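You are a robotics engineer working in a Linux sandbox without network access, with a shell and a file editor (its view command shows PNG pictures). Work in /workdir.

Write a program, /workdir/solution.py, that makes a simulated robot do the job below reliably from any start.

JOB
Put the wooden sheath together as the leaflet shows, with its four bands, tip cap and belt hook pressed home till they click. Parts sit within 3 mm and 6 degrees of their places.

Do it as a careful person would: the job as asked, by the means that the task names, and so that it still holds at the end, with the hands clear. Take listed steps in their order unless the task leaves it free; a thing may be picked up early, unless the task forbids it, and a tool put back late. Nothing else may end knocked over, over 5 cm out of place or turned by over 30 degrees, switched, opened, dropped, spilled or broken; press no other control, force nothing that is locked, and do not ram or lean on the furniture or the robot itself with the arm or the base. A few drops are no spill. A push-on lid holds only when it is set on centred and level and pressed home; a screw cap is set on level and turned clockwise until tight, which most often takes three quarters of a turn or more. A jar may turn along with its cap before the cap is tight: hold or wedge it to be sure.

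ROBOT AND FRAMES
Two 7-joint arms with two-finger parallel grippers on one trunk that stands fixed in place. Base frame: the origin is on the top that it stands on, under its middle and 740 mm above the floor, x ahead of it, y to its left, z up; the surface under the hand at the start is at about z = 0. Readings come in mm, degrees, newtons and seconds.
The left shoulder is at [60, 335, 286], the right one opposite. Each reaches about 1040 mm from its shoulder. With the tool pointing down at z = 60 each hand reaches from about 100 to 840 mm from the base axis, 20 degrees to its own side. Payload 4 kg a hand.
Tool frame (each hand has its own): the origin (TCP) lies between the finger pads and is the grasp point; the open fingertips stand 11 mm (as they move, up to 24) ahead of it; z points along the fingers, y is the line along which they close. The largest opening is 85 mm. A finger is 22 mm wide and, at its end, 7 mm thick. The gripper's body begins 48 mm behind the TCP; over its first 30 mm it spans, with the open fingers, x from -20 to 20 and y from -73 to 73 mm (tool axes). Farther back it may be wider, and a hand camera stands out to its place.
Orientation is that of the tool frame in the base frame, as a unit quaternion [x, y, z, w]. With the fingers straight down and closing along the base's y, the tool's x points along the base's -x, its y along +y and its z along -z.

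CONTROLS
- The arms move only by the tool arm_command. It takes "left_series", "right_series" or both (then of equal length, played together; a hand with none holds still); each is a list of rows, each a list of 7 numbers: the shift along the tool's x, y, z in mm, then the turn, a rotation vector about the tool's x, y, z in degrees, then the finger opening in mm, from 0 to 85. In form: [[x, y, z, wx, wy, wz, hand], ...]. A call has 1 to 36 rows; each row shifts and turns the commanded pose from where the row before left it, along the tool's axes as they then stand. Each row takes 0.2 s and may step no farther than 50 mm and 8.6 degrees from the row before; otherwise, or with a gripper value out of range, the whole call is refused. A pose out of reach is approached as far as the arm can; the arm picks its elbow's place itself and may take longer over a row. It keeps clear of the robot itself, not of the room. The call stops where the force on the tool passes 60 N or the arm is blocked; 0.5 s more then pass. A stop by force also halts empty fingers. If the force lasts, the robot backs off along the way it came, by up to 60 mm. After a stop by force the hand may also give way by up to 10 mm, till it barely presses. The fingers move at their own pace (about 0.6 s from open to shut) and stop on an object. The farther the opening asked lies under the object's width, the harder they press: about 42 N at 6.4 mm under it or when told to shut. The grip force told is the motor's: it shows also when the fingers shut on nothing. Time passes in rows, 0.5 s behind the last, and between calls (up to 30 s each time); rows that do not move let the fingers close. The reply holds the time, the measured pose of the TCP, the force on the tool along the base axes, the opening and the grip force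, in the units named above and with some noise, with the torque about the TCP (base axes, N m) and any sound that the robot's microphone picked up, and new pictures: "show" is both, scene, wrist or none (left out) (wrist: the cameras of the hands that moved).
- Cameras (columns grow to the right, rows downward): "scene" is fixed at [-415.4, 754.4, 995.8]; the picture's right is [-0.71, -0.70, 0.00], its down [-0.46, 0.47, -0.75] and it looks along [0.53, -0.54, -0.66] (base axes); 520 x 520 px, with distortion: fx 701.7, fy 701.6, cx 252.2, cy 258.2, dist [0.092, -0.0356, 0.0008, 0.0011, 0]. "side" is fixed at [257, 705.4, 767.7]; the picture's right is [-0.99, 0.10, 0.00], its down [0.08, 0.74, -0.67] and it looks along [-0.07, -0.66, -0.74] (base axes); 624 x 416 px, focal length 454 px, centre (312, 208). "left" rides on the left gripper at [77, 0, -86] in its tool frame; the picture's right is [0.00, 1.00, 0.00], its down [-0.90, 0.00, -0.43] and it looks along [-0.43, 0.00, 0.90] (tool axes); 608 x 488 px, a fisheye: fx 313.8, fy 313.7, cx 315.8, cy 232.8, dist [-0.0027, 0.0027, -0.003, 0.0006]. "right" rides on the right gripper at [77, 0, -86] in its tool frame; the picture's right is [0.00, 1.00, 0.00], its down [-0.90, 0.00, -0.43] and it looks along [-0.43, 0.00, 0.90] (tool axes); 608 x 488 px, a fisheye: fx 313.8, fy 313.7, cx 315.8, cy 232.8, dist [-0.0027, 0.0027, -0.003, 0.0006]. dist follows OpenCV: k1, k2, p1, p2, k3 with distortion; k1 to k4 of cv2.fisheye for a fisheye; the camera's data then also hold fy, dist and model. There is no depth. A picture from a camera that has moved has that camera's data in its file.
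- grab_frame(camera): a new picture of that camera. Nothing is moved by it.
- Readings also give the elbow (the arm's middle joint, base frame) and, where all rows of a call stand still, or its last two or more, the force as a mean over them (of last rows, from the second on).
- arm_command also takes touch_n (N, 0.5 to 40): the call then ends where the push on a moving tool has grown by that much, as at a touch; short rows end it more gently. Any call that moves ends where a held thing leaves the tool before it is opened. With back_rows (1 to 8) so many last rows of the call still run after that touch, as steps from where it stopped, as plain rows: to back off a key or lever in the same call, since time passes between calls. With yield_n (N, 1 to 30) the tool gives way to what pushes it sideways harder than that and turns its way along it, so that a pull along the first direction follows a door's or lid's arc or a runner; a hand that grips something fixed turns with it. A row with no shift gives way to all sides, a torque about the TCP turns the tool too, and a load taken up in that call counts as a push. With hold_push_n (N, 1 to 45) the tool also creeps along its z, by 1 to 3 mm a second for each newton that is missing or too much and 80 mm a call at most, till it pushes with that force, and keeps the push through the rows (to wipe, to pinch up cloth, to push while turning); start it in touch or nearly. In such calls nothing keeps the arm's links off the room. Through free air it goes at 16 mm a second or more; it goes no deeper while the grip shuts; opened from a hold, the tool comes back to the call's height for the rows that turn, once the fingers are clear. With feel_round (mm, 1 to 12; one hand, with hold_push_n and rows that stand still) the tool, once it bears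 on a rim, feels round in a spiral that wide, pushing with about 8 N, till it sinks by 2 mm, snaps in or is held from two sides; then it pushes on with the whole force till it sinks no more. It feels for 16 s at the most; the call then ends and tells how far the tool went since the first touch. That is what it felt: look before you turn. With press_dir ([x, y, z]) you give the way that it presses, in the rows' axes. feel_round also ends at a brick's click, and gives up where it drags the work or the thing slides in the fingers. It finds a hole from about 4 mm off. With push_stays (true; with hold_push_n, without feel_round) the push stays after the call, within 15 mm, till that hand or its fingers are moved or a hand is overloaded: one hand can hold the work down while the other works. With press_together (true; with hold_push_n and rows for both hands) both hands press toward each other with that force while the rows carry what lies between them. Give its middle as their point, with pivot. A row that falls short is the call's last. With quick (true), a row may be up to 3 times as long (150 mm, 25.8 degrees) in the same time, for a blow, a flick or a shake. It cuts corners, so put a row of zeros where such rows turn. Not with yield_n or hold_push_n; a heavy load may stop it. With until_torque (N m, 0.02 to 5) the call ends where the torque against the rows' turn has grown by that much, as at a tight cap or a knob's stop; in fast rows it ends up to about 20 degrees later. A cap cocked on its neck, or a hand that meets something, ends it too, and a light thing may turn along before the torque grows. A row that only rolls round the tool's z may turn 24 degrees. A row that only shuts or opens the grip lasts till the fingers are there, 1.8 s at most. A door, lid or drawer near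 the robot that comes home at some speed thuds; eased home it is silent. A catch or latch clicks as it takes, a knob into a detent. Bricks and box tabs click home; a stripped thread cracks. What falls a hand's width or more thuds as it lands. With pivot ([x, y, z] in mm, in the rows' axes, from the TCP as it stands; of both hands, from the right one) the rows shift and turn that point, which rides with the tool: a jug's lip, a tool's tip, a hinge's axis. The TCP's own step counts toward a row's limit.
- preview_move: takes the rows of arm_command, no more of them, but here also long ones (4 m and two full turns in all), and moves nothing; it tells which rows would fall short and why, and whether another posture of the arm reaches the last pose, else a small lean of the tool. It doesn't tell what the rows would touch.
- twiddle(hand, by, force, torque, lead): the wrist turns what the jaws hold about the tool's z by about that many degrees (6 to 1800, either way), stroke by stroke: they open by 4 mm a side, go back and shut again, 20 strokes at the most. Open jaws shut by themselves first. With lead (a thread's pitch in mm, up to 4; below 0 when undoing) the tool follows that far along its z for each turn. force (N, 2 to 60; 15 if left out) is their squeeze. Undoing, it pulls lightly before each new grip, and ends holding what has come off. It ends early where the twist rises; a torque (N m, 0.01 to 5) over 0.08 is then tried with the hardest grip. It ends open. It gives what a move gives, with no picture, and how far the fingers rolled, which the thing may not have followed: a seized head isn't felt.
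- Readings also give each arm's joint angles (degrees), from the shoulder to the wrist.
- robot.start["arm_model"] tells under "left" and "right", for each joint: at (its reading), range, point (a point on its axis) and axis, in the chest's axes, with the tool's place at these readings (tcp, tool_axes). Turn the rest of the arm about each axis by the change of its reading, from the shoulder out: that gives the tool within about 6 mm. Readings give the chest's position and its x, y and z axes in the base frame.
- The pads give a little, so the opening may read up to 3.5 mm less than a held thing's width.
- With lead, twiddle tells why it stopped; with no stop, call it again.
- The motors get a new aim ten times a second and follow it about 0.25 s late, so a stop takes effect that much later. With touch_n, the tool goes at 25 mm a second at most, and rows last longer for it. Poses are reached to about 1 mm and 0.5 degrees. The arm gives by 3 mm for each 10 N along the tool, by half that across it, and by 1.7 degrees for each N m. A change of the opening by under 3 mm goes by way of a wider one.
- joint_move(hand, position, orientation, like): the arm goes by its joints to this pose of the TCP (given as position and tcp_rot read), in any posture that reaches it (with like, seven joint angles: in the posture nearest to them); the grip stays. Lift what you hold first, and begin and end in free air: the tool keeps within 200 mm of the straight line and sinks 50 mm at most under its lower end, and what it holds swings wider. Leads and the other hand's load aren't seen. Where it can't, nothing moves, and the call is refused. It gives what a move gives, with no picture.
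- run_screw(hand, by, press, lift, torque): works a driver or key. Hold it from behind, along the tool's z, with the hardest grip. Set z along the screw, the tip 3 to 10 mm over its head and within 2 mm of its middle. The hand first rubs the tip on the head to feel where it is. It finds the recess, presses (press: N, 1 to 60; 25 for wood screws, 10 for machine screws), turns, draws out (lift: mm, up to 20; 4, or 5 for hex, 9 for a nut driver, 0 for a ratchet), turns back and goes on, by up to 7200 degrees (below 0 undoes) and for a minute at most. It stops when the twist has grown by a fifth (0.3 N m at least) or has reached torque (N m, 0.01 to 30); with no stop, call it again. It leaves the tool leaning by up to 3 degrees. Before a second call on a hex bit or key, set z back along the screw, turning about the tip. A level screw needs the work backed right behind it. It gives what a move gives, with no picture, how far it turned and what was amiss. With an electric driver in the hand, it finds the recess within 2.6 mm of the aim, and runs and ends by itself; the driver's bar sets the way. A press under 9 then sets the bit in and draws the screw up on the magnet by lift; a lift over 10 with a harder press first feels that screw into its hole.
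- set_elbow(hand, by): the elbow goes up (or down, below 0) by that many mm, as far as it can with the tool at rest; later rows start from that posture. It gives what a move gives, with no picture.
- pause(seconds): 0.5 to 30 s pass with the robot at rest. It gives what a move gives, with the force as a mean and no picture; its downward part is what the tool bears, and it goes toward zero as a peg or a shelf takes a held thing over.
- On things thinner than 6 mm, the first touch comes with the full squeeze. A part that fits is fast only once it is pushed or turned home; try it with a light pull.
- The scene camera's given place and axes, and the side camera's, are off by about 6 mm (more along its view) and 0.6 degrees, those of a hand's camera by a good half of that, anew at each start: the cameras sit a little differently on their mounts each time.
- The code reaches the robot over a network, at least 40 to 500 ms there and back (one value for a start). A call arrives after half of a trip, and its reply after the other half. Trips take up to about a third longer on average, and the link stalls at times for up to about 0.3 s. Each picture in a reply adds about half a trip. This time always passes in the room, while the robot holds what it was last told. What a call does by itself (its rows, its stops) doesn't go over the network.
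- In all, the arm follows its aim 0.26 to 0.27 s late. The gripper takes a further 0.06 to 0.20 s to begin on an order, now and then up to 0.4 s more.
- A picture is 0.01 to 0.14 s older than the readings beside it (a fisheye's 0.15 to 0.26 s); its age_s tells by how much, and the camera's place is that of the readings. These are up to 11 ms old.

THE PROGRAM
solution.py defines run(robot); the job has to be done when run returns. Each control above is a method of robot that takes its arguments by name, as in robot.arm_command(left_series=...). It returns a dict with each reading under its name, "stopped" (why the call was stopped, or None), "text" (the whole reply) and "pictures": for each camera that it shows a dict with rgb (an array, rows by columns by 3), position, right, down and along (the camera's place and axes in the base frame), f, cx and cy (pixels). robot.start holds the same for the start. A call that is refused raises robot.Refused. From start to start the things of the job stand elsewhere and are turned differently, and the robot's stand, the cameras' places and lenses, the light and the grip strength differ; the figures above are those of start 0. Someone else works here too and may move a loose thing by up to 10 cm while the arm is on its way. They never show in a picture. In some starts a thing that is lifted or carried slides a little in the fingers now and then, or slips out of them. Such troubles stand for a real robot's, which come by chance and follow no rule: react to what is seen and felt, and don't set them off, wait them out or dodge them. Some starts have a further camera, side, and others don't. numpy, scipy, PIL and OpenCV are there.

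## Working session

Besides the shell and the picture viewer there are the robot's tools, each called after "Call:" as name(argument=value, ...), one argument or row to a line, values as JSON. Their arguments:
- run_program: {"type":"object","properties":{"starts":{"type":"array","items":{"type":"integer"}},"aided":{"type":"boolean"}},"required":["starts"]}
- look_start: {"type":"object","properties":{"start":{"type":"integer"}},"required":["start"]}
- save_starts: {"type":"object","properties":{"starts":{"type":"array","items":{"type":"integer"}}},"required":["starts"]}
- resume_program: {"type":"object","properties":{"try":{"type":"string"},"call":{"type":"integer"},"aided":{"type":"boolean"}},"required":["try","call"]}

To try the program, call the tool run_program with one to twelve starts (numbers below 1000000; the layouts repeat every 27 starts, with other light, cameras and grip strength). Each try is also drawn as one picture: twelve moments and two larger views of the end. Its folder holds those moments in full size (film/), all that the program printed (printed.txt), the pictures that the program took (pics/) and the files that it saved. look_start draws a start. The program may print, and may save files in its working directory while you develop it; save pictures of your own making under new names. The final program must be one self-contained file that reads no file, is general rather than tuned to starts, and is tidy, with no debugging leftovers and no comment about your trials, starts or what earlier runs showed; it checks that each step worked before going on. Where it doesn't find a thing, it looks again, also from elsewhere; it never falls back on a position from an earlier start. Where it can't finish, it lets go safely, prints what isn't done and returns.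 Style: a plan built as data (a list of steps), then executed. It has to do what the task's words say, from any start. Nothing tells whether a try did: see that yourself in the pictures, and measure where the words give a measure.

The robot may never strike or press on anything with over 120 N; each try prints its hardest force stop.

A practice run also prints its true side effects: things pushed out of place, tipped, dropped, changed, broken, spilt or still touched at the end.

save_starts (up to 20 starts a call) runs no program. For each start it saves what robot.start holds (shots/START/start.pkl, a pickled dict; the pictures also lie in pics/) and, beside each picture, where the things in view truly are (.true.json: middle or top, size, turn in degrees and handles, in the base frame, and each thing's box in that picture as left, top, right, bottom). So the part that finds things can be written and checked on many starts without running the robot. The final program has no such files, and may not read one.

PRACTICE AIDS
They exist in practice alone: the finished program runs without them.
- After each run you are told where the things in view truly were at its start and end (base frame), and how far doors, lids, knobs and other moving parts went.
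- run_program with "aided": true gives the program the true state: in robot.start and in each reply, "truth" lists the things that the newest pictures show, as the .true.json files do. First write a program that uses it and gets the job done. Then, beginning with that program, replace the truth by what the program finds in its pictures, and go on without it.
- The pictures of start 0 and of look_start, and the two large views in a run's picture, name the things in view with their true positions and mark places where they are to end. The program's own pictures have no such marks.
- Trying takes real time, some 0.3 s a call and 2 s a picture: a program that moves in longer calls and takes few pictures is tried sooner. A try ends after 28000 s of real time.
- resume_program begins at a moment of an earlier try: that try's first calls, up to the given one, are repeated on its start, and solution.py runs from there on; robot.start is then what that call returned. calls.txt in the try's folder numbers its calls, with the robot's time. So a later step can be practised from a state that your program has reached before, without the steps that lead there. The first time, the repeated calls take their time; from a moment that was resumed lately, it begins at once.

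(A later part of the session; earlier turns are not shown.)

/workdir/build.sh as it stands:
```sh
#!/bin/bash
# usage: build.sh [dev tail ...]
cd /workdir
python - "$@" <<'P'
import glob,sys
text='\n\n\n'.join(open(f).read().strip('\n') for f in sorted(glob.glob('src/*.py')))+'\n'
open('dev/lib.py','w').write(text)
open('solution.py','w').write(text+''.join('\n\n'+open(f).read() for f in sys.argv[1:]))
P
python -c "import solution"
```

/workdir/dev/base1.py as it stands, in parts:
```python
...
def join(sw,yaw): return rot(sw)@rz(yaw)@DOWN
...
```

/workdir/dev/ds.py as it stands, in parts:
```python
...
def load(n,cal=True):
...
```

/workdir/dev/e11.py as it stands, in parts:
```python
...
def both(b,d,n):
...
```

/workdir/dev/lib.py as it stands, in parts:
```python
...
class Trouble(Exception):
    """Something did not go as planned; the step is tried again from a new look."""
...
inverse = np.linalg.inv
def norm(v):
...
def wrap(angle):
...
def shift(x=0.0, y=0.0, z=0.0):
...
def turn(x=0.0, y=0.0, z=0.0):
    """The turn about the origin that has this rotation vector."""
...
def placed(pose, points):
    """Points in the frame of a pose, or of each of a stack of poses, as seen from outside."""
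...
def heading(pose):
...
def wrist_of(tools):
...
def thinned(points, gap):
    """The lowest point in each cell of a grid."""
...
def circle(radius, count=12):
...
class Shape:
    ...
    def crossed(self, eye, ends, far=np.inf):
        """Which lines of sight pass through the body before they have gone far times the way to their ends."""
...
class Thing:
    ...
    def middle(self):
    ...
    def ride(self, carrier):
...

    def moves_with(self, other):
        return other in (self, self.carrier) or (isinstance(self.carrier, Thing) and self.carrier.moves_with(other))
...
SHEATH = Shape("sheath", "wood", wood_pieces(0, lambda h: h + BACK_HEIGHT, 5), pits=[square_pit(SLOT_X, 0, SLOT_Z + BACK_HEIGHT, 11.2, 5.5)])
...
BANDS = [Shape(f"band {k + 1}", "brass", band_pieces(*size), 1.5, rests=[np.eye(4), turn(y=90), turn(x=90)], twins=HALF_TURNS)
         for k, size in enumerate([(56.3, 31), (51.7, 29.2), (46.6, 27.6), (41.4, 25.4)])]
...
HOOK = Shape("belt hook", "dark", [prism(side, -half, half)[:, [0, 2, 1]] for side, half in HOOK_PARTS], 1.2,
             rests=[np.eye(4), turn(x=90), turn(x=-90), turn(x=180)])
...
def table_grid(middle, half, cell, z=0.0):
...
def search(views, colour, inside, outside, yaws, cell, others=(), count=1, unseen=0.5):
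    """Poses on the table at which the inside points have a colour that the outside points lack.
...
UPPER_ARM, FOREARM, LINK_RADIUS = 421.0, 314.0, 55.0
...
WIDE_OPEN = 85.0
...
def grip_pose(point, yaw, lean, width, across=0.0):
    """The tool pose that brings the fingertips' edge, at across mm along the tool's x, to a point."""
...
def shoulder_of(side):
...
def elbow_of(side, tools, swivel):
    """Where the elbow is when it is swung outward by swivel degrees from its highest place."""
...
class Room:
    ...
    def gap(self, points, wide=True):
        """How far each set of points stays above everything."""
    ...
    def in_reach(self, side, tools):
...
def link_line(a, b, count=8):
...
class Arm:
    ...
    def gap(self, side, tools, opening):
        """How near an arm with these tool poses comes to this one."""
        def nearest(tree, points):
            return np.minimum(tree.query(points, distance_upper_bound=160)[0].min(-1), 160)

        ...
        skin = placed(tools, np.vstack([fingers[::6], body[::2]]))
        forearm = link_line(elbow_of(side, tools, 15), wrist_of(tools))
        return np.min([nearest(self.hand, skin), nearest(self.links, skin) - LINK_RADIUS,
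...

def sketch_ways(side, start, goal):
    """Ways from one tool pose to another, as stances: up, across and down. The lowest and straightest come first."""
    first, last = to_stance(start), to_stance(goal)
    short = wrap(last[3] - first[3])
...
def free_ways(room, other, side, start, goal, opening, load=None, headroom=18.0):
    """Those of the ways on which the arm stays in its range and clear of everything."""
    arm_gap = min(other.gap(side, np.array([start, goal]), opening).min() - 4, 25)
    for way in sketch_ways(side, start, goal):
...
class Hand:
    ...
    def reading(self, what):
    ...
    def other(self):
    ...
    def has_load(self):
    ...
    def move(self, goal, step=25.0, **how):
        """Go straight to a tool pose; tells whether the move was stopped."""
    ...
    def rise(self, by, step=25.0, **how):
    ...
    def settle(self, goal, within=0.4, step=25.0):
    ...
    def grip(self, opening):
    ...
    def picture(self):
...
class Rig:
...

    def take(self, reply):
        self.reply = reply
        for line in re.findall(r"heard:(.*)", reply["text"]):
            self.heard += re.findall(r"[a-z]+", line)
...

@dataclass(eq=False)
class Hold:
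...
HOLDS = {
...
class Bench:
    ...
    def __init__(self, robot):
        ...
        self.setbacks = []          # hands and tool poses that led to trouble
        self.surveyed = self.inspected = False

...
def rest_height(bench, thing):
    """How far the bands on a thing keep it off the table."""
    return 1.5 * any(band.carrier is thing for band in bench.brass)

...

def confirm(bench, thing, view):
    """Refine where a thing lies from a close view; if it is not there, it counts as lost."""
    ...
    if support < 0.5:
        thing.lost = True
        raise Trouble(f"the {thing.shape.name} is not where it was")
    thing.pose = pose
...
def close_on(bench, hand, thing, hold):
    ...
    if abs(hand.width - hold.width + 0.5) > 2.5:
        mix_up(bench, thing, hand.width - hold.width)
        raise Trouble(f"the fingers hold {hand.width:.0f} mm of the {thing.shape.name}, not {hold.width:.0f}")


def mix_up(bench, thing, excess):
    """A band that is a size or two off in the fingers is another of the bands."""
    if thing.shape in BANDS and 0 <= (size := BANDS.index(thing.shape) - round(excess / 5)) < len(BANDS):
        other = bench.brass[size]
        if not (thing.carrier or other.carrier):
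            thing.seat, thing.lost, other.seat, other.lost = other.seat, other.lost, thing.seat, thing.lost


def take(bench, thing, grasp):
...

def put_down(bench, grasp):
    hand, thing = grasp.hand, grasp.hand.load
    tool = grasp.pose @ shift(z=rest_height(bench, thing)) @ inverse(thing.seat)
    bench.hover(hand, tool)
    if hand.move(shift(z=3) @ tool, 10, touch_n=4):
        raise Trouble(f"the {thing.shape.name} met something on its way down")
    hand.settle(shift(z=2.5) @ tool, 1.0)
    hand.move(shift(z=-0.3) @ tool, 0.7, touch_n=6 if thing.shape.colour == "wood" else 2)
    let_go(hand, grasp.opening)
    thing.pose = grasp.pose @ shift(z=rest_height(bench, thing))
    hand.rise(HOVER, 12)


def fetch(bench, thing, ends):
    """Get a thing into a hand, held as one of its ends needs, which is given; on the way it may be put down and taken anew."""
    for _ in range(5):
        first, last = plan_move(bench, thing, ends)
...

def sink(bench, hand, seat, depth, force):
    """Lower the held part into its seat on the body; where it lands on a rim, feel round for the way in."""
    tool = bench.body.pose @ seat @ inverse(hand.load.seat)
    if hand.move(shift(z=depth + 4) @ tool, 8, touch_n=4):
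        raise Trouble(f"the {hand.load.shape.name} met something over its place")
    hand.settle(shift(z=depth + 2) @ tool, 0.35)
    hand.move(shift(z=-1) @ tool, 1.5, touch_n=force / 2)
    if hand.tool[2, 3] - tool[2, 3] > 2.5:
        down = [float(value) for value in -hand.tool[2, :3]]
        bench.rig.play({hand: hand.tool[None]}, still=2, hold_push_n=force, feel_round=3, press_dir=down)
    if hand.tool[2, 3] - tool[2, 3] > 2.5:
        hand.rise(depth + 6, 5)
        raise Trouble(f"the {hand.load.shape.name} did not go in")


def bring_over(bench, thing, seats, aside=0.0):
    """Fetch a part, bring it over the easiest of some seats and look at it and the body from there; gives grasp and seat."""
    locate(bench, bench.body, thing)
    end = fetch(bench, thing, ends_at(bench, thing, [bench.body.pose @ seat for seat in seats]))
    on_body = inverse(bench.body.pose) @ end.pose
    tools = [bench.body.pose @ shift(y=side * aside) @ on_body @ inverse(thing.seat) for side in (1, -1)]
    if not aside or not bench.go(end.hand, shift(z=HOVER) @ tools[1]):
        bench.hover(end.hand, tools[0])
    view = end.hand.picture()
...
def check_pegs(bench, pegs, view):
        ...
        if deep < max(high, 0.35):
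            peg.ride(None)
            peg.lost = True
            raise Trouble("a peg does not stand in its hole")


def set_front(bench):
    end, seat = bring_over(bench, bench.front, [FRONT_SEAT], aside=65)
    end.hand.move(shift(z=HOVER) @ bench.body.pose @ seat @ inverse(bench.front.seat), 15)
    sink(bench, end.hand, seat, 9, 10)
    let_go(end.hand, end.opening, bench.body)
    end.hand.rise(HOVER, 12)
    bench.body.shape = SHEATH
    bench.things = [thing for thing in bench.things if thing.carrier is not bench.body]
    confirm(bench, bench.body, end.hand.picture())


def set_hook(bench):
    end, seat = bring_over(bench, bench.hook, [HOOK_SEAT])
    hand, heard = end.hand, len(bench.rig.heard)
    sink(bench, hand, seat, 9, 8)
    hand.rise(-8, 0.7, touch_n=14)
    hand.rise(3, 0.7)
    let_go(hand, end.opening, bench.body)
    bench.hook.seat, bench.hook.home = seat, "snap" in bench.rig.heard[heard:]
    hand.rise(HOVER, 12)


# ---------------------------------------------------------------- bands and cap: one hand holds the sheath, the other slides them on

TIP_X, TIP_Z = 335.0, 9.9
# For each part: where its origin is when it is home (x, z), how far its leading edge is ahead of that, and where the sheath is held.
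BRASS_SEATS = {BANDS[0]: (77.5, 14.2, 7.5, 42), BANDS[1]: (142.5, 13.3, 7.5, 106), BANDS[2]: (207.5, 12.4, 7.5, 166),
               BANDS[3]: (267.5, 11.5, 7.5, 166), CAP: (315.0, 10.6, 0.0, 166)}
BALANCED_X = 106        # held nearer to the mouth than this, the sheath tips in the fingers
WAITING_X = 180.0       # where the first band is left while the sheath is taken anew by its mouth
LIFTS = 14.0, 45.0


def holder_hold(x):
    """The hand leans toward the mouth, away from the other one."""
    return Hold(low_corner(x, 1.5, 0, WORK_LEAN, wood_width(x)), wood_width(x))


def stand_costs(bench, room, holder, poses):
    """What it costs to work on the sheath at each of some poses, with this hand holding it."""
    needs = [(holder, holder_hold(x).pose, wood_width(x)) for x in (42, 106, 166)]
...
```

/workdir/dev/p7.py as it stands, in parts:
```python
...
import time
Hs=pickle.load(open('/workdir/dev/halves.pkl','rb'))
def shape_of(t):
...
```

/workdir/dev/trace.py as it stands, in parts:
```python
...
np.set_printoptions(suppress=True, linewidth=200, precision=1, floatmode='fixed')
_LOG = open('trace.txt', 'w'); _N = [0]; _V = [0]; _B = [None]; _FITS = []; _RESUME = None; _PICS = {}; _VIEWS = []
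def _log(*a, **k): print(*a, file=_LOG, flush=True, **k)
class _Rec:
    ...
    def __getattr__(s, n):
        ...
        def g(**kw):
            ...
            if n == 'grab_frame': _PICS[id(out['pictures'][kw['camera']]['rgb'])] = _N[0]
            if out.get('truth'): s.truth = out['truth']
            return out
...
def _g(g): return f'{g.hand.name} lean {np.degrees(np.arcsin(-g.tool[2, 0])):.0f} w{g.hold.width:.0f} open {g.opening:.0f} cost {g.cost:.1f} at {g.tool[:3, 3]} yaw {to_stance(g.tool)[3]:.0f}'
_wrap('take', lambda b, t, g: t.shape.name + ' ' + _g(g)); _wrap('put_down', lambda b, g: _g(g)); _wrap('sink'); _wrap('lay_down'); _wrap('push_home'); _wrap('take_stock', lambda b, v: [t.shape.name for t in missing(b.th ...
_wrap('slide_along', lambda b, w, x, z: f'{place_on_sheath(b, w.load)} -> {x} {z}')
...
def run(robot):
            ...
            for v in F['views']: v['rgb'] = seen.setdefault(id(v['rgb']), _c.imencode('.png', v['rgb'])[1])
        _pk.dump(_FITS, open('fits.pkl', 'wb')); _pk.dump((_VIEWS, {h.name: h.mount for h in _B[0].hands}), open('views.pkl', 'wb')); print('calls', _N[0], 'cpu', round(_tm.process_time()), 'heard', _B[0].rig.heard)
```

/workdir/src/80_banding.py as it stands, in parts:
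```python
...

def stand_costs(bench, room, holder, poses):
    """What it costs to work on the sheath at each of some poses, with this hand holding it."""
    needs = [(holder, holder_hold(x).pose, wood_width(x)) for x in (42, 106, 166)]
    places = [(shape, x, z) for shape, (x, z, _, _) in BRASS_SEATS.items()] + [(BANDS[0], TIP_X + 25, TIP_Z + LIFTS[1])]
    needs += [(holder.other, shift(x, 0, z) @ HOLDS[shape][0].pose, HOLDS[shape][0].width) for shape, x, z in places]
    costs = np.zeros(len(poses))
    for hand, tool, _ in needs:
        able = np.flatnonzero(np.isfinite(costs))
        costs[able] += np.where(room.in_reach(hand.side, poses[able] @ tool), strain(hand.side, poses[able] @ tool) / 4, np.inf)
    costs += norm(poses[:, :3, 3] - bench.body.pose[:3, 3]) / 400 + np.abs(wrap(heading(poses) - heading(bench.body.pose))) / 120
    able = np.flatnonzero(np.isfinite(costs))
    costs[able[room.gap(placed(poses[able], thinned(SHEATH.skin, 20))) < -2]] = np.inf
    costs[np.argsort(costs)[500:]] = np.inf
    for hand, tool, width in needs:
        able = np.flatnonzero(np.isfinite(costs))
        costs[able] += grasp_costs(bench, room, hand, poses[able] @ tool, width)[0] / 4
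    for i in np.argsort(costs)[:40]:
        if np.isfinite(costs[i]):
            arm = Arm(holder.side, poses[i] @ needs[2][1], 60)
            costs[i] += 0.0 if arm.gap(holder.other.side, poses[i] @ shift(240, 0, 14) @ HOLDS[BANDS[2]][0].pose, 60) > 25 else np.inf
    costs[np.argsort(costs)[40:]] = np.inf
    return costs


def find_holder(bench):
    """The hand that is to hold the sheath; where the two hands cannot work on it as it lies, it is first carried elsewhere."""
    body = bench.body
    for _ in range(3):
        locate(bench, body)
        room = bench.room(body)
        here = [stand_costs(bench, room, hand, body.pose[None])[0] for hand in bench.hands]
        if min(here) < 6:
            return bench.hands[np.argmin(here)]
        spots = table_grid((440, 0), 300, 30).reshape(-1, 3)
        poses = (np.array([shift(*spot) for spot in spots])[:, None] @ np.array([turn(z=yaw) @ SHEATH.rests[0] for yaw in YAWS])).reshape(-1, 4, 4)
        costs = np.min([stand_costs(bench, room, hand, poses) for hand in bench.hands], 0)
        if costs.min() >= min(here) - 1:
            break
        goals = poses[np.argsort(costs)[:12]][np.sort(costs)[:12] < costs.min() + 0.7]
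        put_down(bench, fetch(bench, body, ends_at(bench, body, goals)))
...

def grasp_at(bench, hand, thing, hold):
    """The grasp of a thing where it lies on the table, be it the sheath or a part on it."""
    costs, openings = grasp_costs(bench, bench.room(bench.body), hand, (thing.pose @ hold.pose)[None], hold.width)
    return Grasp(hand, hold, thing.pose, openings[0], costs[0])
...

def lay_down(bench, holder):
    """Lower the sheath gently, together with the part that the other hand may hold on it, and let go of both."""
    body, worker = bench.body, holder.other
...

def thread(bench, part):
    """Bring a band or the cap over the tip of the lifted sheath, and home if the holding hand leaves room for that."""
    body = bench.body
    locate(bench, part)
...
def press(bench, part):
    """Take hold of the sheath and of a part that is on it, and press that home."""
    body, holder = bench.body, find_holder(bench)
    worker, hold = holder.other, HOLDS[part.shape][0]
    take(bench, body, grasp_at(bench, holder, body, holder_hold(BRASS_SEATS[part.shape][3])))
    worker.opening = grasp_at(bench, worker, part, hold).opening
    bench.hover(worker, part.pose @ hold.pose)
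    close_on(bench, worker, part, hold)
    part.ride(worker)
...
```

View /workdir/pics/a.png

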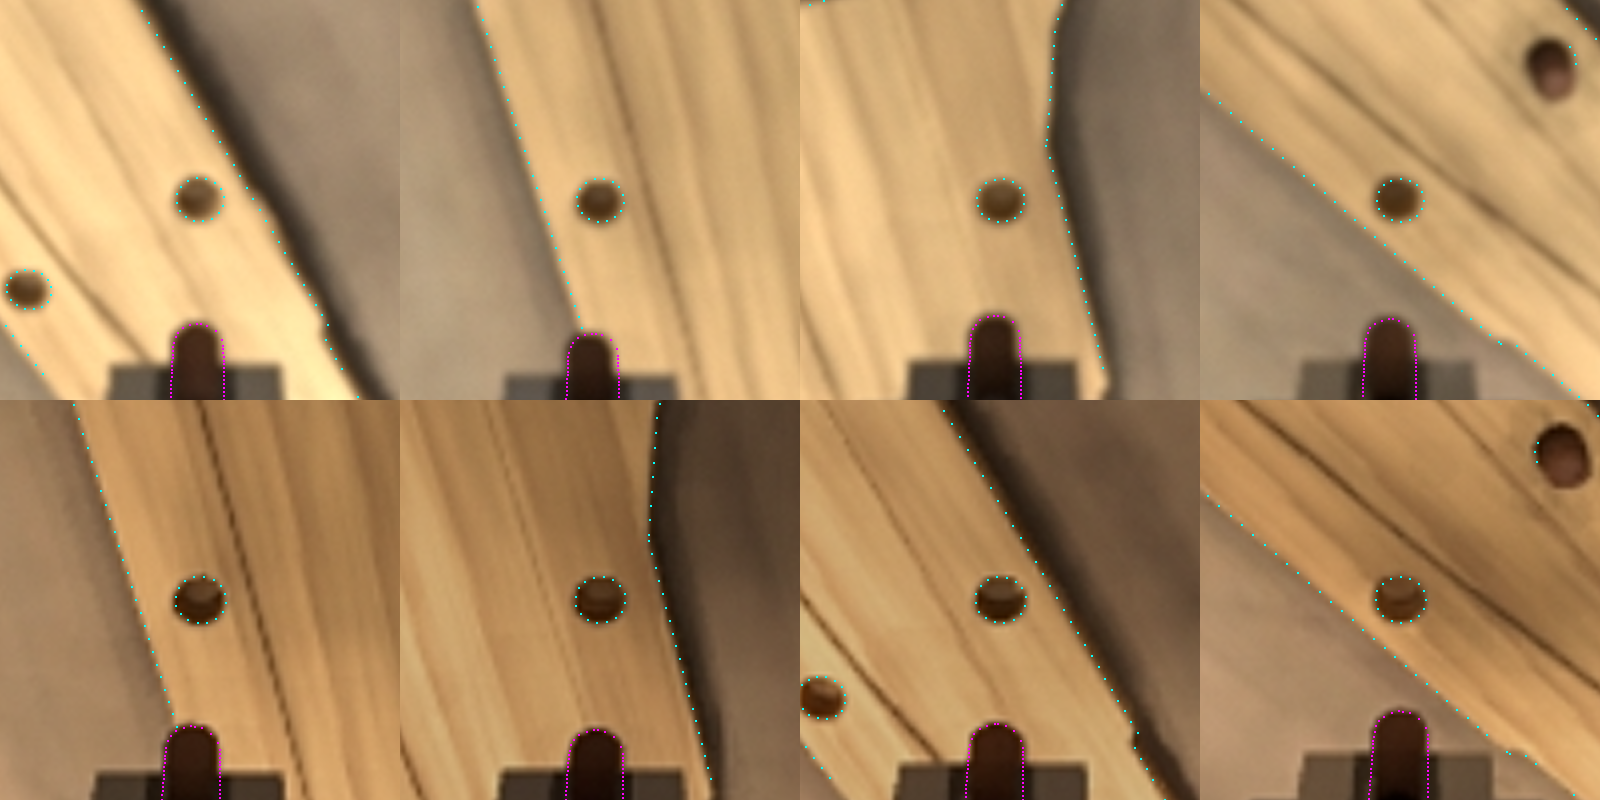

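```bash
cd /workdir && cat > dev/ed.py <<'E'
def sub(f, a, b, n=1):
    s = open(f'/workdir/src/{f}.py').read(); assert s.count(a) >= 1, (f, a); open(f'/workdir/src/{f}.py', 'w').write(s.replace(a, b) if n == 0 else s.replace(a, b, n))
def cut(f, a, b, new):
    s = open(f'/workdir/src/{f}.py').read(); i = s.index(a); j = s.index(b, i + 1) if b else len(s); open(f'/workdir/src/{f}.py', 'w').write(s[:i] + new + s[j:])
E
python - <<'E'
import sys; sys.path.insert(0,'/workdir/dev')
from ed import *
cut('50_arms', '        forearm = link_line(elbow_of(side, tools, 15)', '\n\ndef sketch_ways', '''        elbows, thick = elbow_of(side, tools, 15), LINK_RADIUS + 10
        links = np.concatenate([link_line(shoulder_of(side), elbows), link_line(elbows, wrist_of(tools))], -2)
        return np.min([nearest(self.hand, skin), nearest(self.links, skin) - thick,
                       nearest(self.hand, links) - thick, nearest(self.links, links) - 2 * thick], 0)
''')
sub('50_arms', 'distance_upper_bound=160)[0].min(-1), 160)', 'distance_upper_bound=200)[0].min(-1), 200)')
sub('50_arms', "arm_gap = min(other.gap(side, np.array([start, goal]), opening).min() - 4, 25)", "at_start, at_goal = other.gap(side, np.array([start, goal]), opening)\n    arm_gap = min(at_start - 4, max(at_goal - 4, 4), 25)")
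cut('75_joining', 'def sink(', '\n\ndef bring_over', '''def sink(bench, hand, seat, depth, force):
    """Lower the held part into its seat on the body; where it lands on a rim, try a little aside, and at last feel round."""
    tool = bench.body.pose @ seat @ inverse(hand.load.seat)

    def is_in():
        if not hand.has_load():
            raise Trouble(f"the {hand.load.shape.name} slipped out of the fingers")
        return hand.tool[2, 3] - tool[2, 3] < 2.5

    if hand.move(shift(z=depth + 4) @ tool, 8, touch_n=4):
        raise Trouble(f"the {hand.load.shape.name} met something over its place")
    for aside in [(0, 0), *circle(1.0, 5)[[0, 2, 4, 1, 3]], (0, 0)]:
        hand.rise(max(tool[2, 3] + depth + 2 - hand.tool[2, 3], 0), 2)
        hand.settle(shift(*aside, depth + 2) @ tool, 0.35)
        hand.rise(-depth - 3, 1.5, touch_n=force / 2)
        if is_in():
            return
    down = [float(value) for value in -hand.tool[2, :3]]
    bench.rig.play({hand: hand.tool[None]}, still=2, hold_push_n=force, feel_round=4, press_dir=down)
    if not is_in():
        hand.rise(depth + 6, 5)
        raise Trouble(f"the {hand.load.shape.name} did not go in")
''')
cut('75_joining', 'def set_front(', None, '''def set_front(bench):
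    check_pegs(bench, bench.pegs, look_at_body(bench))
    end, seat = bring_over(bench, bench.front, [FRONT_SEAT], aside=65)
    end.hand.move(shift(z=HOVER) @ bench.body.pose @ seat @ inverse(bench.front.seat), 15)
    sink(bench, end.hand, seat, 9, 8)
    let_go(end.hand, end.opening, bench.body)
    end.hand.rise(HOVER, 12)
    bench.body.shape = SHEATH
    bench.things = [thing for thing in bench.things if thing.carrier is not bench.body]
    confirm(bench, bench.body, end.hand.picture())


def press_down(bench, hand, force):
    """Press down gently with up to this force and ease off again; tells whether something clicked."""
    heard = len(bench.rig.heard)
    hand.rise(-12, 0.7, touch_n=force)
    hand.rise(max(hand.reading("force")[2], 0) / 3, 0.7)
    return "snap" in bench.rig.heard[heard:]


def set_hook(bench):
    end, seat = bring_over(bench, bench.hook, [HOOK_SEAT])
    hand, heard = end.hand, len(bench.rig.heard)
    sink(bench, hand, seat, 9, 8)
    bench.hook.home = "snap" in bench.rig.heard[heard:] or press_down(bench, hand, 10)
    let_go(hand, end.opening, bench.body)
    bench.hook.seat = seat
    hand.rise(HOVER, 12)


def press_hook(bench):
    """Press on the hook's back with the shut fingers."""
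    look_over(bench)
    hook, room = bench.hook, bench.room()
    if hook.carrier is not bench.body:
        return
    tools = np.array([grip_pose(placed(hook.pose, (0, 0, 19)), yaw, lean, 0) for yaw in YAWS for lean in (0, -15, 15)])
    costs = np.array([grasp_costs(bench, room, hand, tools, 0)[0] + 3 * (1 + tools[:, 2, 2]) for hand in bench.hands])
    side, i = np.unravel_index(costs.argmin(), costs.shape)
    hand = bench.hands[side]
    hand.opening = 0.0
    bench.hover(hand, tools[i])
    confirm(bench, bench.body, hand.picture())
    hand.settle(shift(z=2) @ tools[i], 0.7, 10)
    press_down(bench, hand, 20)
    hook.home = True
    hand.rise(HOVER, 12)
''')
sub('65_survey', '''def confirm(''', '''def look_at_body(bench):
    """A picture of the whole back or sheath from its side."""
    body = bench.body
    locate(bench, body)
    view = bench.look(body.middle, 220, yaw=(heading(body.pose) + 90, True))
    if not view:
        raise Trouble(f"no hand got a view of the {body.shape.name}")
    confirm(bench, body, view)
    return view


def confirm(''')
cut('70_handling', 'def put_down(', '\n\ndef fetch', '''def put_down(bench, grasp):
    hand, thing, pose = grasp.hand, grasp.hand.load, grasp.pose.copy()
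    if thing is bench.body:
        pose[2, 3] = rest_height(bench, thing)
    tool = pose @ inverse(thing.seat)
    bench.hover(hand, tool)
    if hand.move(shift(z=3) @ tool, 10, touch_n=4):
        raise Trouble(f"the {thing.shape.name} met something on its way down")
    hand.settle(shift(z=2.5) @ tool, 1.0)
    hand.move(shift(z=-1 if thing is bench.body else -0.3) @ tool, 0.7, touch_n=6 if thing.shape.colour == "wood" else 2)
    let_go(hand, grasp.opening)
    thing.pose = pose
    hand.rise(HOVER, 12)
''')
sub('70_handling', '''        mix_up(bench, thing, hand.width - hold.width)
''', '''        if not mix_up(bench, thing, hand.width - hold.width) and not thing.carrier:
            thing.lost = True
''')
cut('70_handling', 'def mix_up(', '\n\ndef take(', '''def mix_up(bench, thing, excess):
    """A band that is a size or two off in the fingers is another of the bands; tells whether the two were swapped."""
    size = BANDS.index(thing.shape) - round(excess / 5) if thing.shape in BANDS else -1
    if not 0 <= size < len(BANDS) or thing.carrier or (other := bench.brass[size]).carrier or other is thing:
        return False
    thing.seat, thing.lost, other.seat, other.lost = other.seat, other.lost, thing.seat, thing.lost
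    return True
''')
cut('80_banding', 'def stand_costs(', '\n\ndef grasp_at', '''def stand_costs(bench, room, holder, poses):
    """What it costs to work on the sheath at each of some poses, with this hand holding it and the arms not crossed."""
    needs = [(holder, holder_hold(x).pose, wood_width(x)) for x in (42, 106, 166)]
    places = [(shape, x, z + 1.5) for shape, (x, z, _, _) in BRASS_SEATS.items()] + [(BANDS[0], TIP_X + 25, TIP_Z + LIFTS[1])]
    needs += [(holder.other, shift(x, 0, z) @ HOLDS[shape][0].pose, HOLDS[shape][0].width) for shape, x, z in places]
    askew = np.abs(wrap(heading(poses) + 90 * holder.side))
    costs = np.where(askew < 50, askew / 100 + np.abs(wrap(heading(poses) - heading(bench.body.pose))) / 150, np.inf)
    for hand, tool, _ in needs:
        able = np.flatnonzero(np.isfinite(costs))
        costs[able[~room.in_reach(hand.side, poses[able] @ tool) | (wrist_of(poses[able] @ tool)[:, 0] < 180)]] = np.inf
    able = np.flatnonzero(np.isfinite(costs))
    costs[able[room.gap(placed(poses[able], thinned(SHEATH.skin, 12))) < -2]] = np.inf
    for hand, tool, width in needs:
        able = np.flatnonzero(np.isfinite(costs))
        costs[able] += grasp_costs(bench, room, hand, poses[able] @ tool, width)[0] / 3
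    return costs + norm(placed(poses, SHEATH.middle[None])[:, 0] - bench.body.middle) / 500


def find_holder(bench):
    """The hand that is to hold the sheath; where the two hands cannot work well on it as it lies, it is first carried elsewhere."""
    body = bench.body
    for _ in range(3):
        locate(bench, body)
        room, holder = bench.room(body), bench.hands[int(heading(body.pose) > 0)]
        here = stand_costs(bench, room, holder, body.pose[None])[0]
        if np.isfinite(here) and bench.stand_chosen:
            return holder
        spots, yaws = table_grid((460, 0), 260, 20).reshape(-1, 3), np.arange(-180, 180, 10)
        poses = np.array([shift(*spot) for spot in spots])[:, None] @ np.array([turn(z=yaw) @ SHEATH.rests[0] for yaw in yaws])
        poses = poses.reshape(-1, 4, 4)
        costs = np.min([stand_costs(bench, room, hand, poses) for hand in bench.hands], 0)
        bench.stand_chosen = True
        if np.isinf(min(here, costs.min())):
            break
        if here > costs.min() + 0.8:
            goals = [poses[i] for i in np.argsort(costs)[:8] if costs[i] < costs.min() + 0.3]
            put_down(bench, fetch(bench, body, ends_at(bench, body, goals)))
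    raise Trouble("no place was found where both hands can work on the sheath")
''')
sub('60_bench', 'self.surveyed = self.inspected = False', 'self.surveyed = self.stand_chosen = self.inspected = False')
cut('80_banding', 'def lay_down(', '\n\ndef thread', '''def on_sheath(bench, part, margin=10.0):
    if part not in bench.brass:
        return False
    x, y, z = place_on_sheath(bench, part)
    return 60 < x < TIP_X - margin and abs(y) < 10 and abs(z - 12) < 10


def lay_down(bench):
    """Lower the sheath gently, together with the part that a hand may hold on it, and let go of both."""
    body, hands = bench.body, [hand for hand in bench.hands if hand.load is bench.body or on_sheath(bench, hand.load)]
    floor = 1.8 if any(hand.load is not body for hand in hands) else rest_height(bench, body)
    for stop, step in ((floor + 4, 6.0), (floor - 1, 0.7)):
        gripped_at = placed(inverse(body.pose), body.carrier.tool[:3, 3])[0]
        drop = min(stop - placed(body.pose, (gripped_at, 0, 0))[2], -0.01)
        heights = np.linspace(0, drop, int(np.ceil(-drop / step)) + 1)[1:]
        if bench.rig.play({hand: np.array([shift(z=z) @ hand.tool for z in heights]) for hand in hands}, touch_n=7):
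            break
    body.ride(None)
    for hand in sorted(hands, key=lambda hand: hand.load is body):
        if (part := hand.load) is body:
            let_go(hand, hand.width + 12)
        else:
            let_go(hand, hand.width + 12, body)
            part.seat = shift(max(part.seat[0, 3], BRASS_SEATS[part.shape][0]), 0, BRASS_SEATS[part.shape][1])
    body.pose = shift(*body.pose[:2, 3], floor) @ turn(z=heading(body.pose))
    for hand in hands:
        hand.rise(HOVER, 12)
''')
sub('80_banding', 'lay_down(bench, holder)\n', 'lay_down(bench)\n', 0)
sub('65_survey', 'return 1.5 * any(', 'return 1.8 * any(')
sub('80_banding', '''    body, holder = bench.body, find_holder(bench)
    worker, hold = holder.other, HOLDS[part.shape][0]
''', '''    body, holder = bench.body, find_holder(bench)
    worker, hold = holder.other, HOLDS[part.shape][0]
    look_over(bench)
    if part.carrier is not body:
        return
''')
s=open('/workdir/src/80_banding.py').read()
open('/workdir/src/80_banding.py','w').write(s.rstrip('\n')+'''


def look_over(bench):
    """Find where along the sheath each brass part is, and whether the hook stands in its slot."""
    body, view, limit = bench.body, look_at_body(bench), TIP_X + 5
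    for part in [part for part in bench.brass[::-1] if part.carrier is body]:
        x, z, lead, _ = BRASS_SEATS[part.shape]
        poses = [body.pose @ shift(at, 0, z) for at in np.arange(x, max(limit, x + 1), 3)]
        match, pose = max((likeness(view, part.shape, pose) for pose in poses), key=lambda entry: entry[0])
        part.pose, _ = fit(part.shape, pose, [view], (5, 0.01, 0.01, 0.001, 0.001, 0.001), (4, 3, 2), [body], body.pose)
        part.home = part.home and part.seat[0, 3] < x + 2.5
        if match < 0.25:
            part.lose()
        else:
            limit = part.seat[0, 3] - lead - 7.5
    if bench.hook.carrier is body:
        right, high = (likeness(view, HOOK, shift(z=z) @ bench.hook.pose, 1)[0] for z in (0, 8))
        if right < max(high, 0.3):
            bench.hook.lose()
''')
sub('20_shapes', '''    def moves_with(''', '''    def lose(self):
        """From now on only its last known place is kept, as a hint for the search."""
        self.ride(None)
        self.lost, self.home = True, False

    def moves_with(''')
sub('75_joining', '''            peg.ride(None)
            peg.lost = True
''', '''            peg.lose()
''')
sub('70_handling', "            thing.lost = True\n", "            thing.lose()\n")
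sub('65_survey', "        thing.lost = True\n", "        thing.lose()\n")
cut('90_plan', '@dataclass', None, '''MOST_TRIES = 8      # of one step


@dataclass
class Step:
    name: str
    done: callable
    action: callable
    tries: int = 0


def inspect(bench):
    look_over(bench)
    bench.inspected = all(part.home for part in (*bench.brass, bench.hook))


def make_plan(bench):
    """The leaflet's steps in their order, each with the test that tells whether it is done."""
    def pegs_in():
        return sum(peg.carrier is bench.body for peg in bench.pegs)

    plan = [Step("look the table over", lambda: bench.surveyed, survey)]
    plan += [Step(f"put peg {count} in", lambda count=count: pegs_in() >= count, set_peg) for count in (1, 2, 3, 4)]
    plan += [Step("lay the front on the pegs", lambda: bench.body.shape is SHEATH, set_front)]
    for part in bench.brass:
        plan += [Step(f"slide {part.shape.name} on", lambda part=part: part.carrier is bench.body, functools.partial(thread, part=part)),
                 Step(f"press {part.shape.name} home", lambda part=part: part.home, functools.partial(press, part=part))]
    return plan + [Step("put the belt hook in", lambda: bench.hook.carrier is bench.body, set_hook),
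                   Step("press the belt hook home", lambda: bench.hook.home, press_hook),
                   Step("check the finished sheath", lambda: bench.inspected, inspect)]


def note_drops(bench):
    """Account for what has slipped out of the fingers."""
    for hand in bench.hands:
        if hand.load:
            hand.grip(0.0)
        if hand.load and not hand.has_load():
            thing, hand.load = hand.load, None
            if on_sheath(bench, thing):
                thing.ride(bench.body)
            elif thing is bench.body and on_sheath(bench, hand.other.load):
                thing.ride(hand.other)
            else:
                thing.lose()


def set_aside(bench, hand):
    """Put the held thing back where it was taken from, or failing that down where it is."""
    try:
        put_down(bench, hand.grasp)
    except Trouble:
        thing = hand.load
        hand.rise(-max(placed(thing.pose, thing.shape.points)[:, 2].min(), 0), 5, touch_n=4)
        let_go(hand, min(hand.width + 14, WIDE_OPEN))
        thing.lose()
        hand.rise(HOVER, 12)


def free_hands(bench):
    """After trouble: leave on the table whatever the hands hold, and draw them clear."""
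    note_drops(bench)
    for hand in bench.hands:
        if not hand.load:
            hand.grip(hand.opening or min(hand.width + 14, WIDE_OPEN))
            hand.rise(max(70 - hand.tool[2, 3], 0), 12)
        elif on_sheath(bench, hand.load, -25) and not on_sheath(bench, hand.load):
            hand.move(shift(*35 * bench.body.pose[:3, 0]) @ hand.tool, 5, touch_n=10)
    if any(on_sheath(bench, hand.load) for hand in bench.hands):
        lay_down(bench)
    for hand in sorted(bench.hands, key=lambda hand: hand.load is not bench.body):
        if hand.load:
            set_aside(bench, hand)


def start_afresh(bench):
    """Trust no place any more, and look the table over again."""
    for thing in bench.known():
        if not thing.carrier:
            thing.lost = True
    bench.surveyed = bench.stand_chosen = False


def heed_pops(bench):
    """A pop means that a part has come loose; which one is not known, so all are pressed again."""
    if "pop" in bench.rig.heard:
        bench.inspected = False
        for part in (*bench.brass, bench.hook):
            part.home = False
    bench.rig.heard.clear()


def run(robot):
    bench = Bench(robot)
    plan = make_plan(bench)
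    while (step := next((step for step in plan if not step.done()), None)) and step.tries < MOST_TRIES:
        step.tries += 1
        try:
            step.action(bench)
        except (Trouble, robot.Refused) as trouble:
            print(f"{step.name}: {trouble}")
            free_hands(bench)
            if step.tries % 3 == 0:
                start_afresh(bench)
        heed_pops(bench)
    for hand in bench.hands:
        hand.rise(max(150 - hand.tool[2, 3], 0))
    left = [step.name for step in plan if not step.done()]
    print("Not done: " + ", ".join(left) if left else "The sheath is put together.")
''')
E
python - <<'E'
s=open('/workdir/dev/trace.py').read()
s=s.replace("""print('calls', _N[0], 'cpu', round(_tm.process_time()), 'heard', _B[0].rig.heard)""","""print('cpu', round(_tm.process_time()), 'heard', ' '.join(_HEARD))""")
s=s.replace("_PICS = {};","_PICS = {}; _HEARD = [];")
s=s.replace("            if out.get('truth')","            _HEARD.extend(f'{w.strip()}@{_N[0]}' for w in re.findall(r'heard:(.*)', out['text']))\n            if out.get('truth')",1)
s=s.replace("_wrap('sink');","_wrap('sink'); _wrap('free_hands'); _wrap('start_afresh'); _wrap('press_down');")
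s=s.replace("_SH = {","""_likeness = likeness
def likeness(view, shape, pose, *a):
    out = _likeness(view, shape, pose, *a); who = _sys._getframe(2).f_code.co_name
    if who == 'check_pegs' or (who == 'look_over' and shape is HOOK): _log(f'      likeness {shape.name} {out[0]:.2f}')
    return out
_look_over = look_over
def look_over(b):
    _look_over(b); _log('    seats', np.array([p.seat[0, 3] - BRASS_SEATS[p.shape][0] for p in b.brass if p.carrier is b.body]))
_SH = {""",1)
open('/workdir/dev/trace.py','w').write(s)
E
./build.sh dev/trace.py && python dev/c4.py | grep -v True
```

```text
(array([1., 0., 0.]), np.float64(686.7133296456919)) [561.  132.9  -0. ]
left [([380.0, 90.0], -90, np.float64(1.8)), ([380.0, 120.0], -90, np.float64(1.9)), ([380.0, 150.0], -90, np.float64(2.0)), ([350.0, 90.0], -90, np.float64(2.1)), ([350.0, 120.0], -90, np.float64(2.2))]
right [([350.0, 90.0], 90, np.float64(3.1)), ([350.0, 60.0], 90, np.float64(3.1)), ([350.0, 120.0], 90, np.float64(3.1)), ([350.0, 150.0], 90, np.float64(3.1)), ([380.0, 150.0], 90, np.float64(3.3))]
(array([1., 0., 0.]), np.float64(634.748796476758)) [525.9  19.3   0. ]
left [([350.0, 30.0], -90, np.float64(1.9)), ([350.0, 60.0], -90, np.float64(1.9)), ([350.0, 90.0], -90, np.float64(2.1)), ([350.0, 120.0], -90, np.float64(2.2)), ([320.0, 30.0], -90, np.float64(3.0))]
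right [([350.0, 90.0], 90, np.float64(3.0)), ([350.0, 60.0], 90, np.float64(3.0)), ([350.0, 30.0], 90, np.float64(3.1)), ([350.0, 0.0], 90, np.float64(3.2)), ([320.0, 90.0], 90, np.float64(3.7))]
```

Call:
run_program(
  starts=[3,1],
  aided=true,
)

```text
start 3: the program ran to its end; ended at 938 s after 593 calls; force stops 0; side effects: none; picture: runs/030_start3/film.png
truly, at the start (base frame, mm): sheath back middle [231.0, 85.0, 6.0], turned -106.0 degrees; carved sheath front middle [332.0, 62.0, 9.0], turned -92.0 degrees; sheath peg middle [357.0, 288.0, 8.0], turned -124.0 degrees; sheath peg middle [157.0, 240.0, 8.0], turned 22.0 degrees; sheath peg middle [223.0, 287.0, 8.0], turned 39.0 degrees; sheath peg middle [416.0, 189.0, 8.0], turned -178.0 degrees; brass band middle [349.0, -204.0, 16.0], turned 125.0 degrees; brass band middle [255.0, -166.0, 15.0], turned -81.0 degrees; brass band middle [149.0, -106.0, 14.0], turned -83.0 degrees; brass band middle [337.0, -137.0, 13.0], turned -133.0 degrees; brass tip cap middle [154.0, -315.0, 12.0], turned 98.0 degrees; belt hook middle [142.0, 98.0, 14.0], turned -153.0 degrees; sheath leaflet middle [561.0, 133.0, 133.0], turned -95.0 degrees
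truly, at the end (base frame, mm): sheath back middle [231.0, 85.0, 6.0], turned -108.0 degrees; carved sheath front middle [332.0, 62.0, 9.0], turned -92.0 degrees; sheath peg middle [247.0, 214.0, 12.0], turned -119.0 degrees; sheath peg middle [158.0, 240.0, 8.0], turned 16.0 degrees; sheath peg middle [223.0, 287.0, 8.0], turned 39.0 degrees; sheath peg middle [416.0, 189.0, 8.0], turned -178.0 degrees; brass band middle [349.0, -204.0, 16.0], turned 125.0 degrees; brass band middle [255.0, -166.0, 15.0], turned -81.0 degrees; brass band middle [149.0, -106.0, 14.0], turned -83.0 degrees; brass band middle [337.0, -137.0, 13.0], turned -133.0 degrees; brass tip cap middle [154.0, -315.0, 12.0], turned 98.0 degrees; belt hook middle [142.0, 98.0, 14.0], turned -153.0 degrees; sheath leaflet middle [561.0, 133.0, 133.0], turned -95.0 degrees
put peg 1 in: the right hand found no free way
put peg 1 in: the right hand found no free way
put peg 1 in: the right hand found no free way
put peg 1 in: the right hand found no free way
put peg 2 in: the right hand found no free way
put peg 2 in: the right hand found no free way
put peg 2 in: the right hand found no free way
put peg 2 in: the right hand found no free way
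put peg 2 in: the right hand found no free way
put peg 2 in: the right hand found no free way
put peg 2 in: the right hand found no free way
put peg 2 in: the peg does not sit in the fingers as it should
Not done: put peg 2 in, put peg 3 in, put peg 4 in, lay the front on the pegs, slide band 1 on, press band 1 home, slide band 2 on, press band 2 home, slide band 3 on, press band 3 home, slide band 4 on, press band 4 home, slide tip cap on, press tip cap home, put the belt hook in, press the belt hook home, check the finished sheath
cpu 179 heard

start 1: the program ran to its end; ended at 3920 s after 2355 calls; force stops 0; side effects: none; picture: runs/030_start1/film.png
truly, at the start (base frame, mm): sheath back middle [626.0, 72.0, 6.0], turned 165.0 degrees; carved sheath front middle [580.0, -32.0, 9.0], turned 175.0 degrees; sheath peg middle [825.0, 47.0, 8.0], turned -152.0 degrees; sheath peg middle [617.0, 131.0, 8.0], turned -155.0 degrees; sheath peg middle [843.0, -71.0, 8.0], turned 103.0 degrees; sheath peg middle [801.0, 271.0, 8.0], turned -99.0 degrees; brass band middle [313.0, -83.0, 16.0], turned 13.0 degrees; brass band middle [389.0, 159.0, 15.0], turned -160.0 degrees; brass band middle [278.0, 33.0, 14.0], turned 173.0 degrees; brass band middle [386.0, 59.0, 13.0], turned 126.0 degrees; brass tip cap middle [170.0, 109.0, 12.0], turned 25.0 degrees; belt hook middle [693.0, 246.0, 14.0], turned -134.0 degrees; sheath leaflet middle [733.0, -240.0, 133.0], turned -170.0 degrees
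truly, at the end (base frame, mm): sheath back middle [555.0, 76.0, 7.0], turned 81.0 degrees; carved sheath front middle [556.0, 76.0, 22.0], turned 91.0 degrees; brass band middle [565.0, -10.0, 16.0], turned -69.0 degrees; brass band middle [564.0, 55.0, 15.0], turned 30.0 degrees; brass band middle [563.0, 120.0, 14.0], turned 25.0 degrees; brass band middle [386.0, 59.0, 13.0], turned 126.0 degrees; brass tip cap middle [170.0, 109.0, 12.0], turned 25.0 degrees; belt hook middle [693.0, 246.0, 14.0], turned -134.0 degrees; sheath leaflet middle [733.0, -240.0, 133.0], turned -170.0 degrees
put peg 1 in: the peg does not sit in the fingers as it should
put peg 1 in: the peg does not sit in the fingers as it should
put peg 1 in: the peg does not sit in the fingers as it should
put peg 1 in: the peg does not sit in the fingers as it should
put peg 1 in: the peg does not sit in the fingers as it should
put peg 1 in: the peg does not sit in the fingers as it should
put peg 2 in: the peg does not sit in the fingers as it should
put peg 3 in: the peg does not sit in the fingers as it should
lay the front on the pegs: the front is not where it was
slide band 3 on: the sheath has shifted
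slide band 3 on: the band 3 did not click home
press band 3 home: the band 3 did not click home
press band 1 home: the band 1 did not click home
press band 3 home: the band 3 did not click home
press band 3 home: the band 3 did not click home
press band 3 home: the band 3 did not click home
press band 2 home: the band 2 did not click home
press band 3 home: the band 3 did not click home
press band 3 home: the band 3 did not click home
press band 3 home: the band 3 did not click home
press band 2 home: the band 2 did not click home
press band 2 home: the band 2 did not click home
press band 2 home: the band 2 did not click home
press band 2 home: the band 2 did not click home
Not done: press band 2 home, press band 3 home, slide band 4 on, press band 4 home, slide tip cap on, press tip cap home, put the belt hook in, press the belt hook home, check the finished sheath
cpu 235 heard
```

```bash
cd /workdir; sed -n '/put peg 1/,$p' runs/030_start3/trace.txt | cut -c1-170 | head -40; grep -rn -i "heard" runs/0*/printed.txt | head -5 | cut -c1-250
```

```text
== put peg 1 in @130 t=218 cpu=42
  take @130 peg right lean -0 w6 open 22 cost 0.0 at [155.4 233.5  33.4] yaw -105
  TROUBLE the right hand found no free way @130
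  free_hands @130 
== put peg 1 in @134 t=226 cpu=45
  take @134 peg right lean -0 w6 open 22 cost 0.0 at [152.5 235.2  33.4] yaw -135
  TROUBLE the right hand found no free way @134
  free_hands @134 
== put peg 1 in @138 t=234 cpu=48
  take @138 peg right lean -0 w6 open 22 cost 0.0 at [150.8 238.1  33.4] yaw -165
  TROUBLE the right hand found no free way @138
  free_hands @138 
  start_afresh @142 
== look the table over @142 t=242 cpu=51
    calibrate left 6 228 [-0.4 -0.1 -0.3] [ 0.4  1.2 -0.1]
    calibrate right 6 189 [-0.3  0.3 -0.3] [0.5 0.7 1.7]
    fit#6 survey leaflet support 0.62 d [-0.4  0.3  0.0] [-0.0  0.0 -0.1] at [536.0 135.4 132.5] -95.43 T [561 133 133] -95 0
  take_stock @214 ['back', 'front', 'belt hook', 'peg', 'peg', 'peg', 'peg', 'band 1', 'band 2', 'band 3', 'band 4', 'tip cap', 'plate']
    fit#7 find_halves back support 0.98 d [-5.3 -1.3  0.0] [ 0.0 -0.0  0.7] at [230.4  85.2   5.5] -91.30 T [231  85   6] -106 90
    fit#8 find_halves front support 0.79 d [-2.3 -1.2 -0.0] [ 0.0 -0.0  0.6] at [230.4  82.2   9.2] -91.36 T [231  85   6] -106 90
    fit#9 find_halves back support 0.78 d [-1.8 -0.0  0.0] [-0.0  0.0  0.3] at [331.5  65.7   5.5] -91.71 T [332  62   9] -92 0
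    fit#10 find_halves front support 0.95 d [ 1.5 -0.0  0.0] [-0.0 -0.0  0.2] at [331.5  62.3   9.2] -91.78 T [332  62   9] -92 0
    fit#11 find_plate plate support 0.18 d [ 2.0  0.6 -0.0] [ 0.0 -0.0  0.3] at [272.0 390.6  11.0] 0.31 T [223 287   8] 39 0
    found [58 60 65 78 43] [ 338.9 -137.3   28.1]
    found [64 74 66 65 45] [ 252.7 -166.1   15.5]
    found [58 60 73 68 51] [ 144.2 -106.4   15.5]
    found [41 42 49 44 83] [ 153.5 -310.2   28.2]
    found [79 68 64 62 43] [ 349.0 -203.6   15.5]
    recognise belt hook @244 [154.0 104.0  15.0] 0.78 [143.2  98.2  13.0] yaw -153 up 1
    recognise belt hook @248 [143.2  98.2  13.0] 0.85 [142.5  98.7  13.0] yaw -153 up 1
    recognise peg @255 [157.5 239.5   7.0] 0.84 [157.2 239.9   7.8] yaw 28 up 1
    recognise peg @258 [222.2 286.8   7.0] 0.85 [223.2 287.1   7.8] yaw 134 up 1
    recognise peg @261 [357.0 288.5   7.0] 0.86 [356.7 288.4   7.8] yaw 18 up 1
    recognise peg @264 [416.5 188.8   7.0] 0.85 [415.9 189.1   7.8] yaw 6 up 1
== put peg 1 in @264 t=428 cpu=85
  take @264 peg right lean 0 w6 open 22 cost 0.2 at [353.8 282.7  33.4] yaw -117
    fit#12 confirm peg support 1.00 d [ 0.4  0.1 -0.0] [-0.0  0.0  4.2] at [356.6 288.1   7.8] -112.82 T [357 288   8] -124 0
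      268 r [354.1 283.5  35.2] F [-0.7  0.1  0.1] w 22.4 touch 
      settle x1 [-0.1  0.3 -0.2] [ 0.3 -0.2 -0.0]
  TROUBLE the right hand found no free way @272
runs/012_start0/printed.txt:14:r [351.1  82.2  82.3] err [ 1.1 -6.3  0.1] [ 0.1 -0.2 -0.3] F [0.3, 0.0, 0.3] M [0.0, 0.05, -0.07] w 58.2 q7 -92.6 t 239.5 ['heard: snap', 'stopped in row 9 (right hand): the force on the tool changed']
runs/013_start0/printed.txt:9:l [385.4 154.2  85. ] err [ 0.4 -2.   1.9] [ 0.3  0.1 -0. ] F [-0.5, 0.3, -2.4] M [0.24, -0.02, -0.01] w 57.6 q7 -62.1 t 247.0 ['heard: pop']
runs/014_start0/printed.txt:6:r [350.8  74.8  81.6] err [ 0.1  0.7 -0.1] [-0.2 -0.4  0.1] F [0.7, -0.9, -0.4] M [0.02, 0.02, -0.01] w 58.0 q7 -91.4 t 245.4 ['heard: pop']
runs/015_start0/printed.txt:6:['heard: pop']
runs/016_start0/printed.txt:4:l [351.3 127.5  25.3] err [ 0.7 -0.6  1.6] [-0.2 -0.1  0. ] F [-0.2, -0.7, -0.6] M [0.3, -0.01, 0.0] w 57.6 q7 -51.8 t 245.1 ['heard: pop']
```

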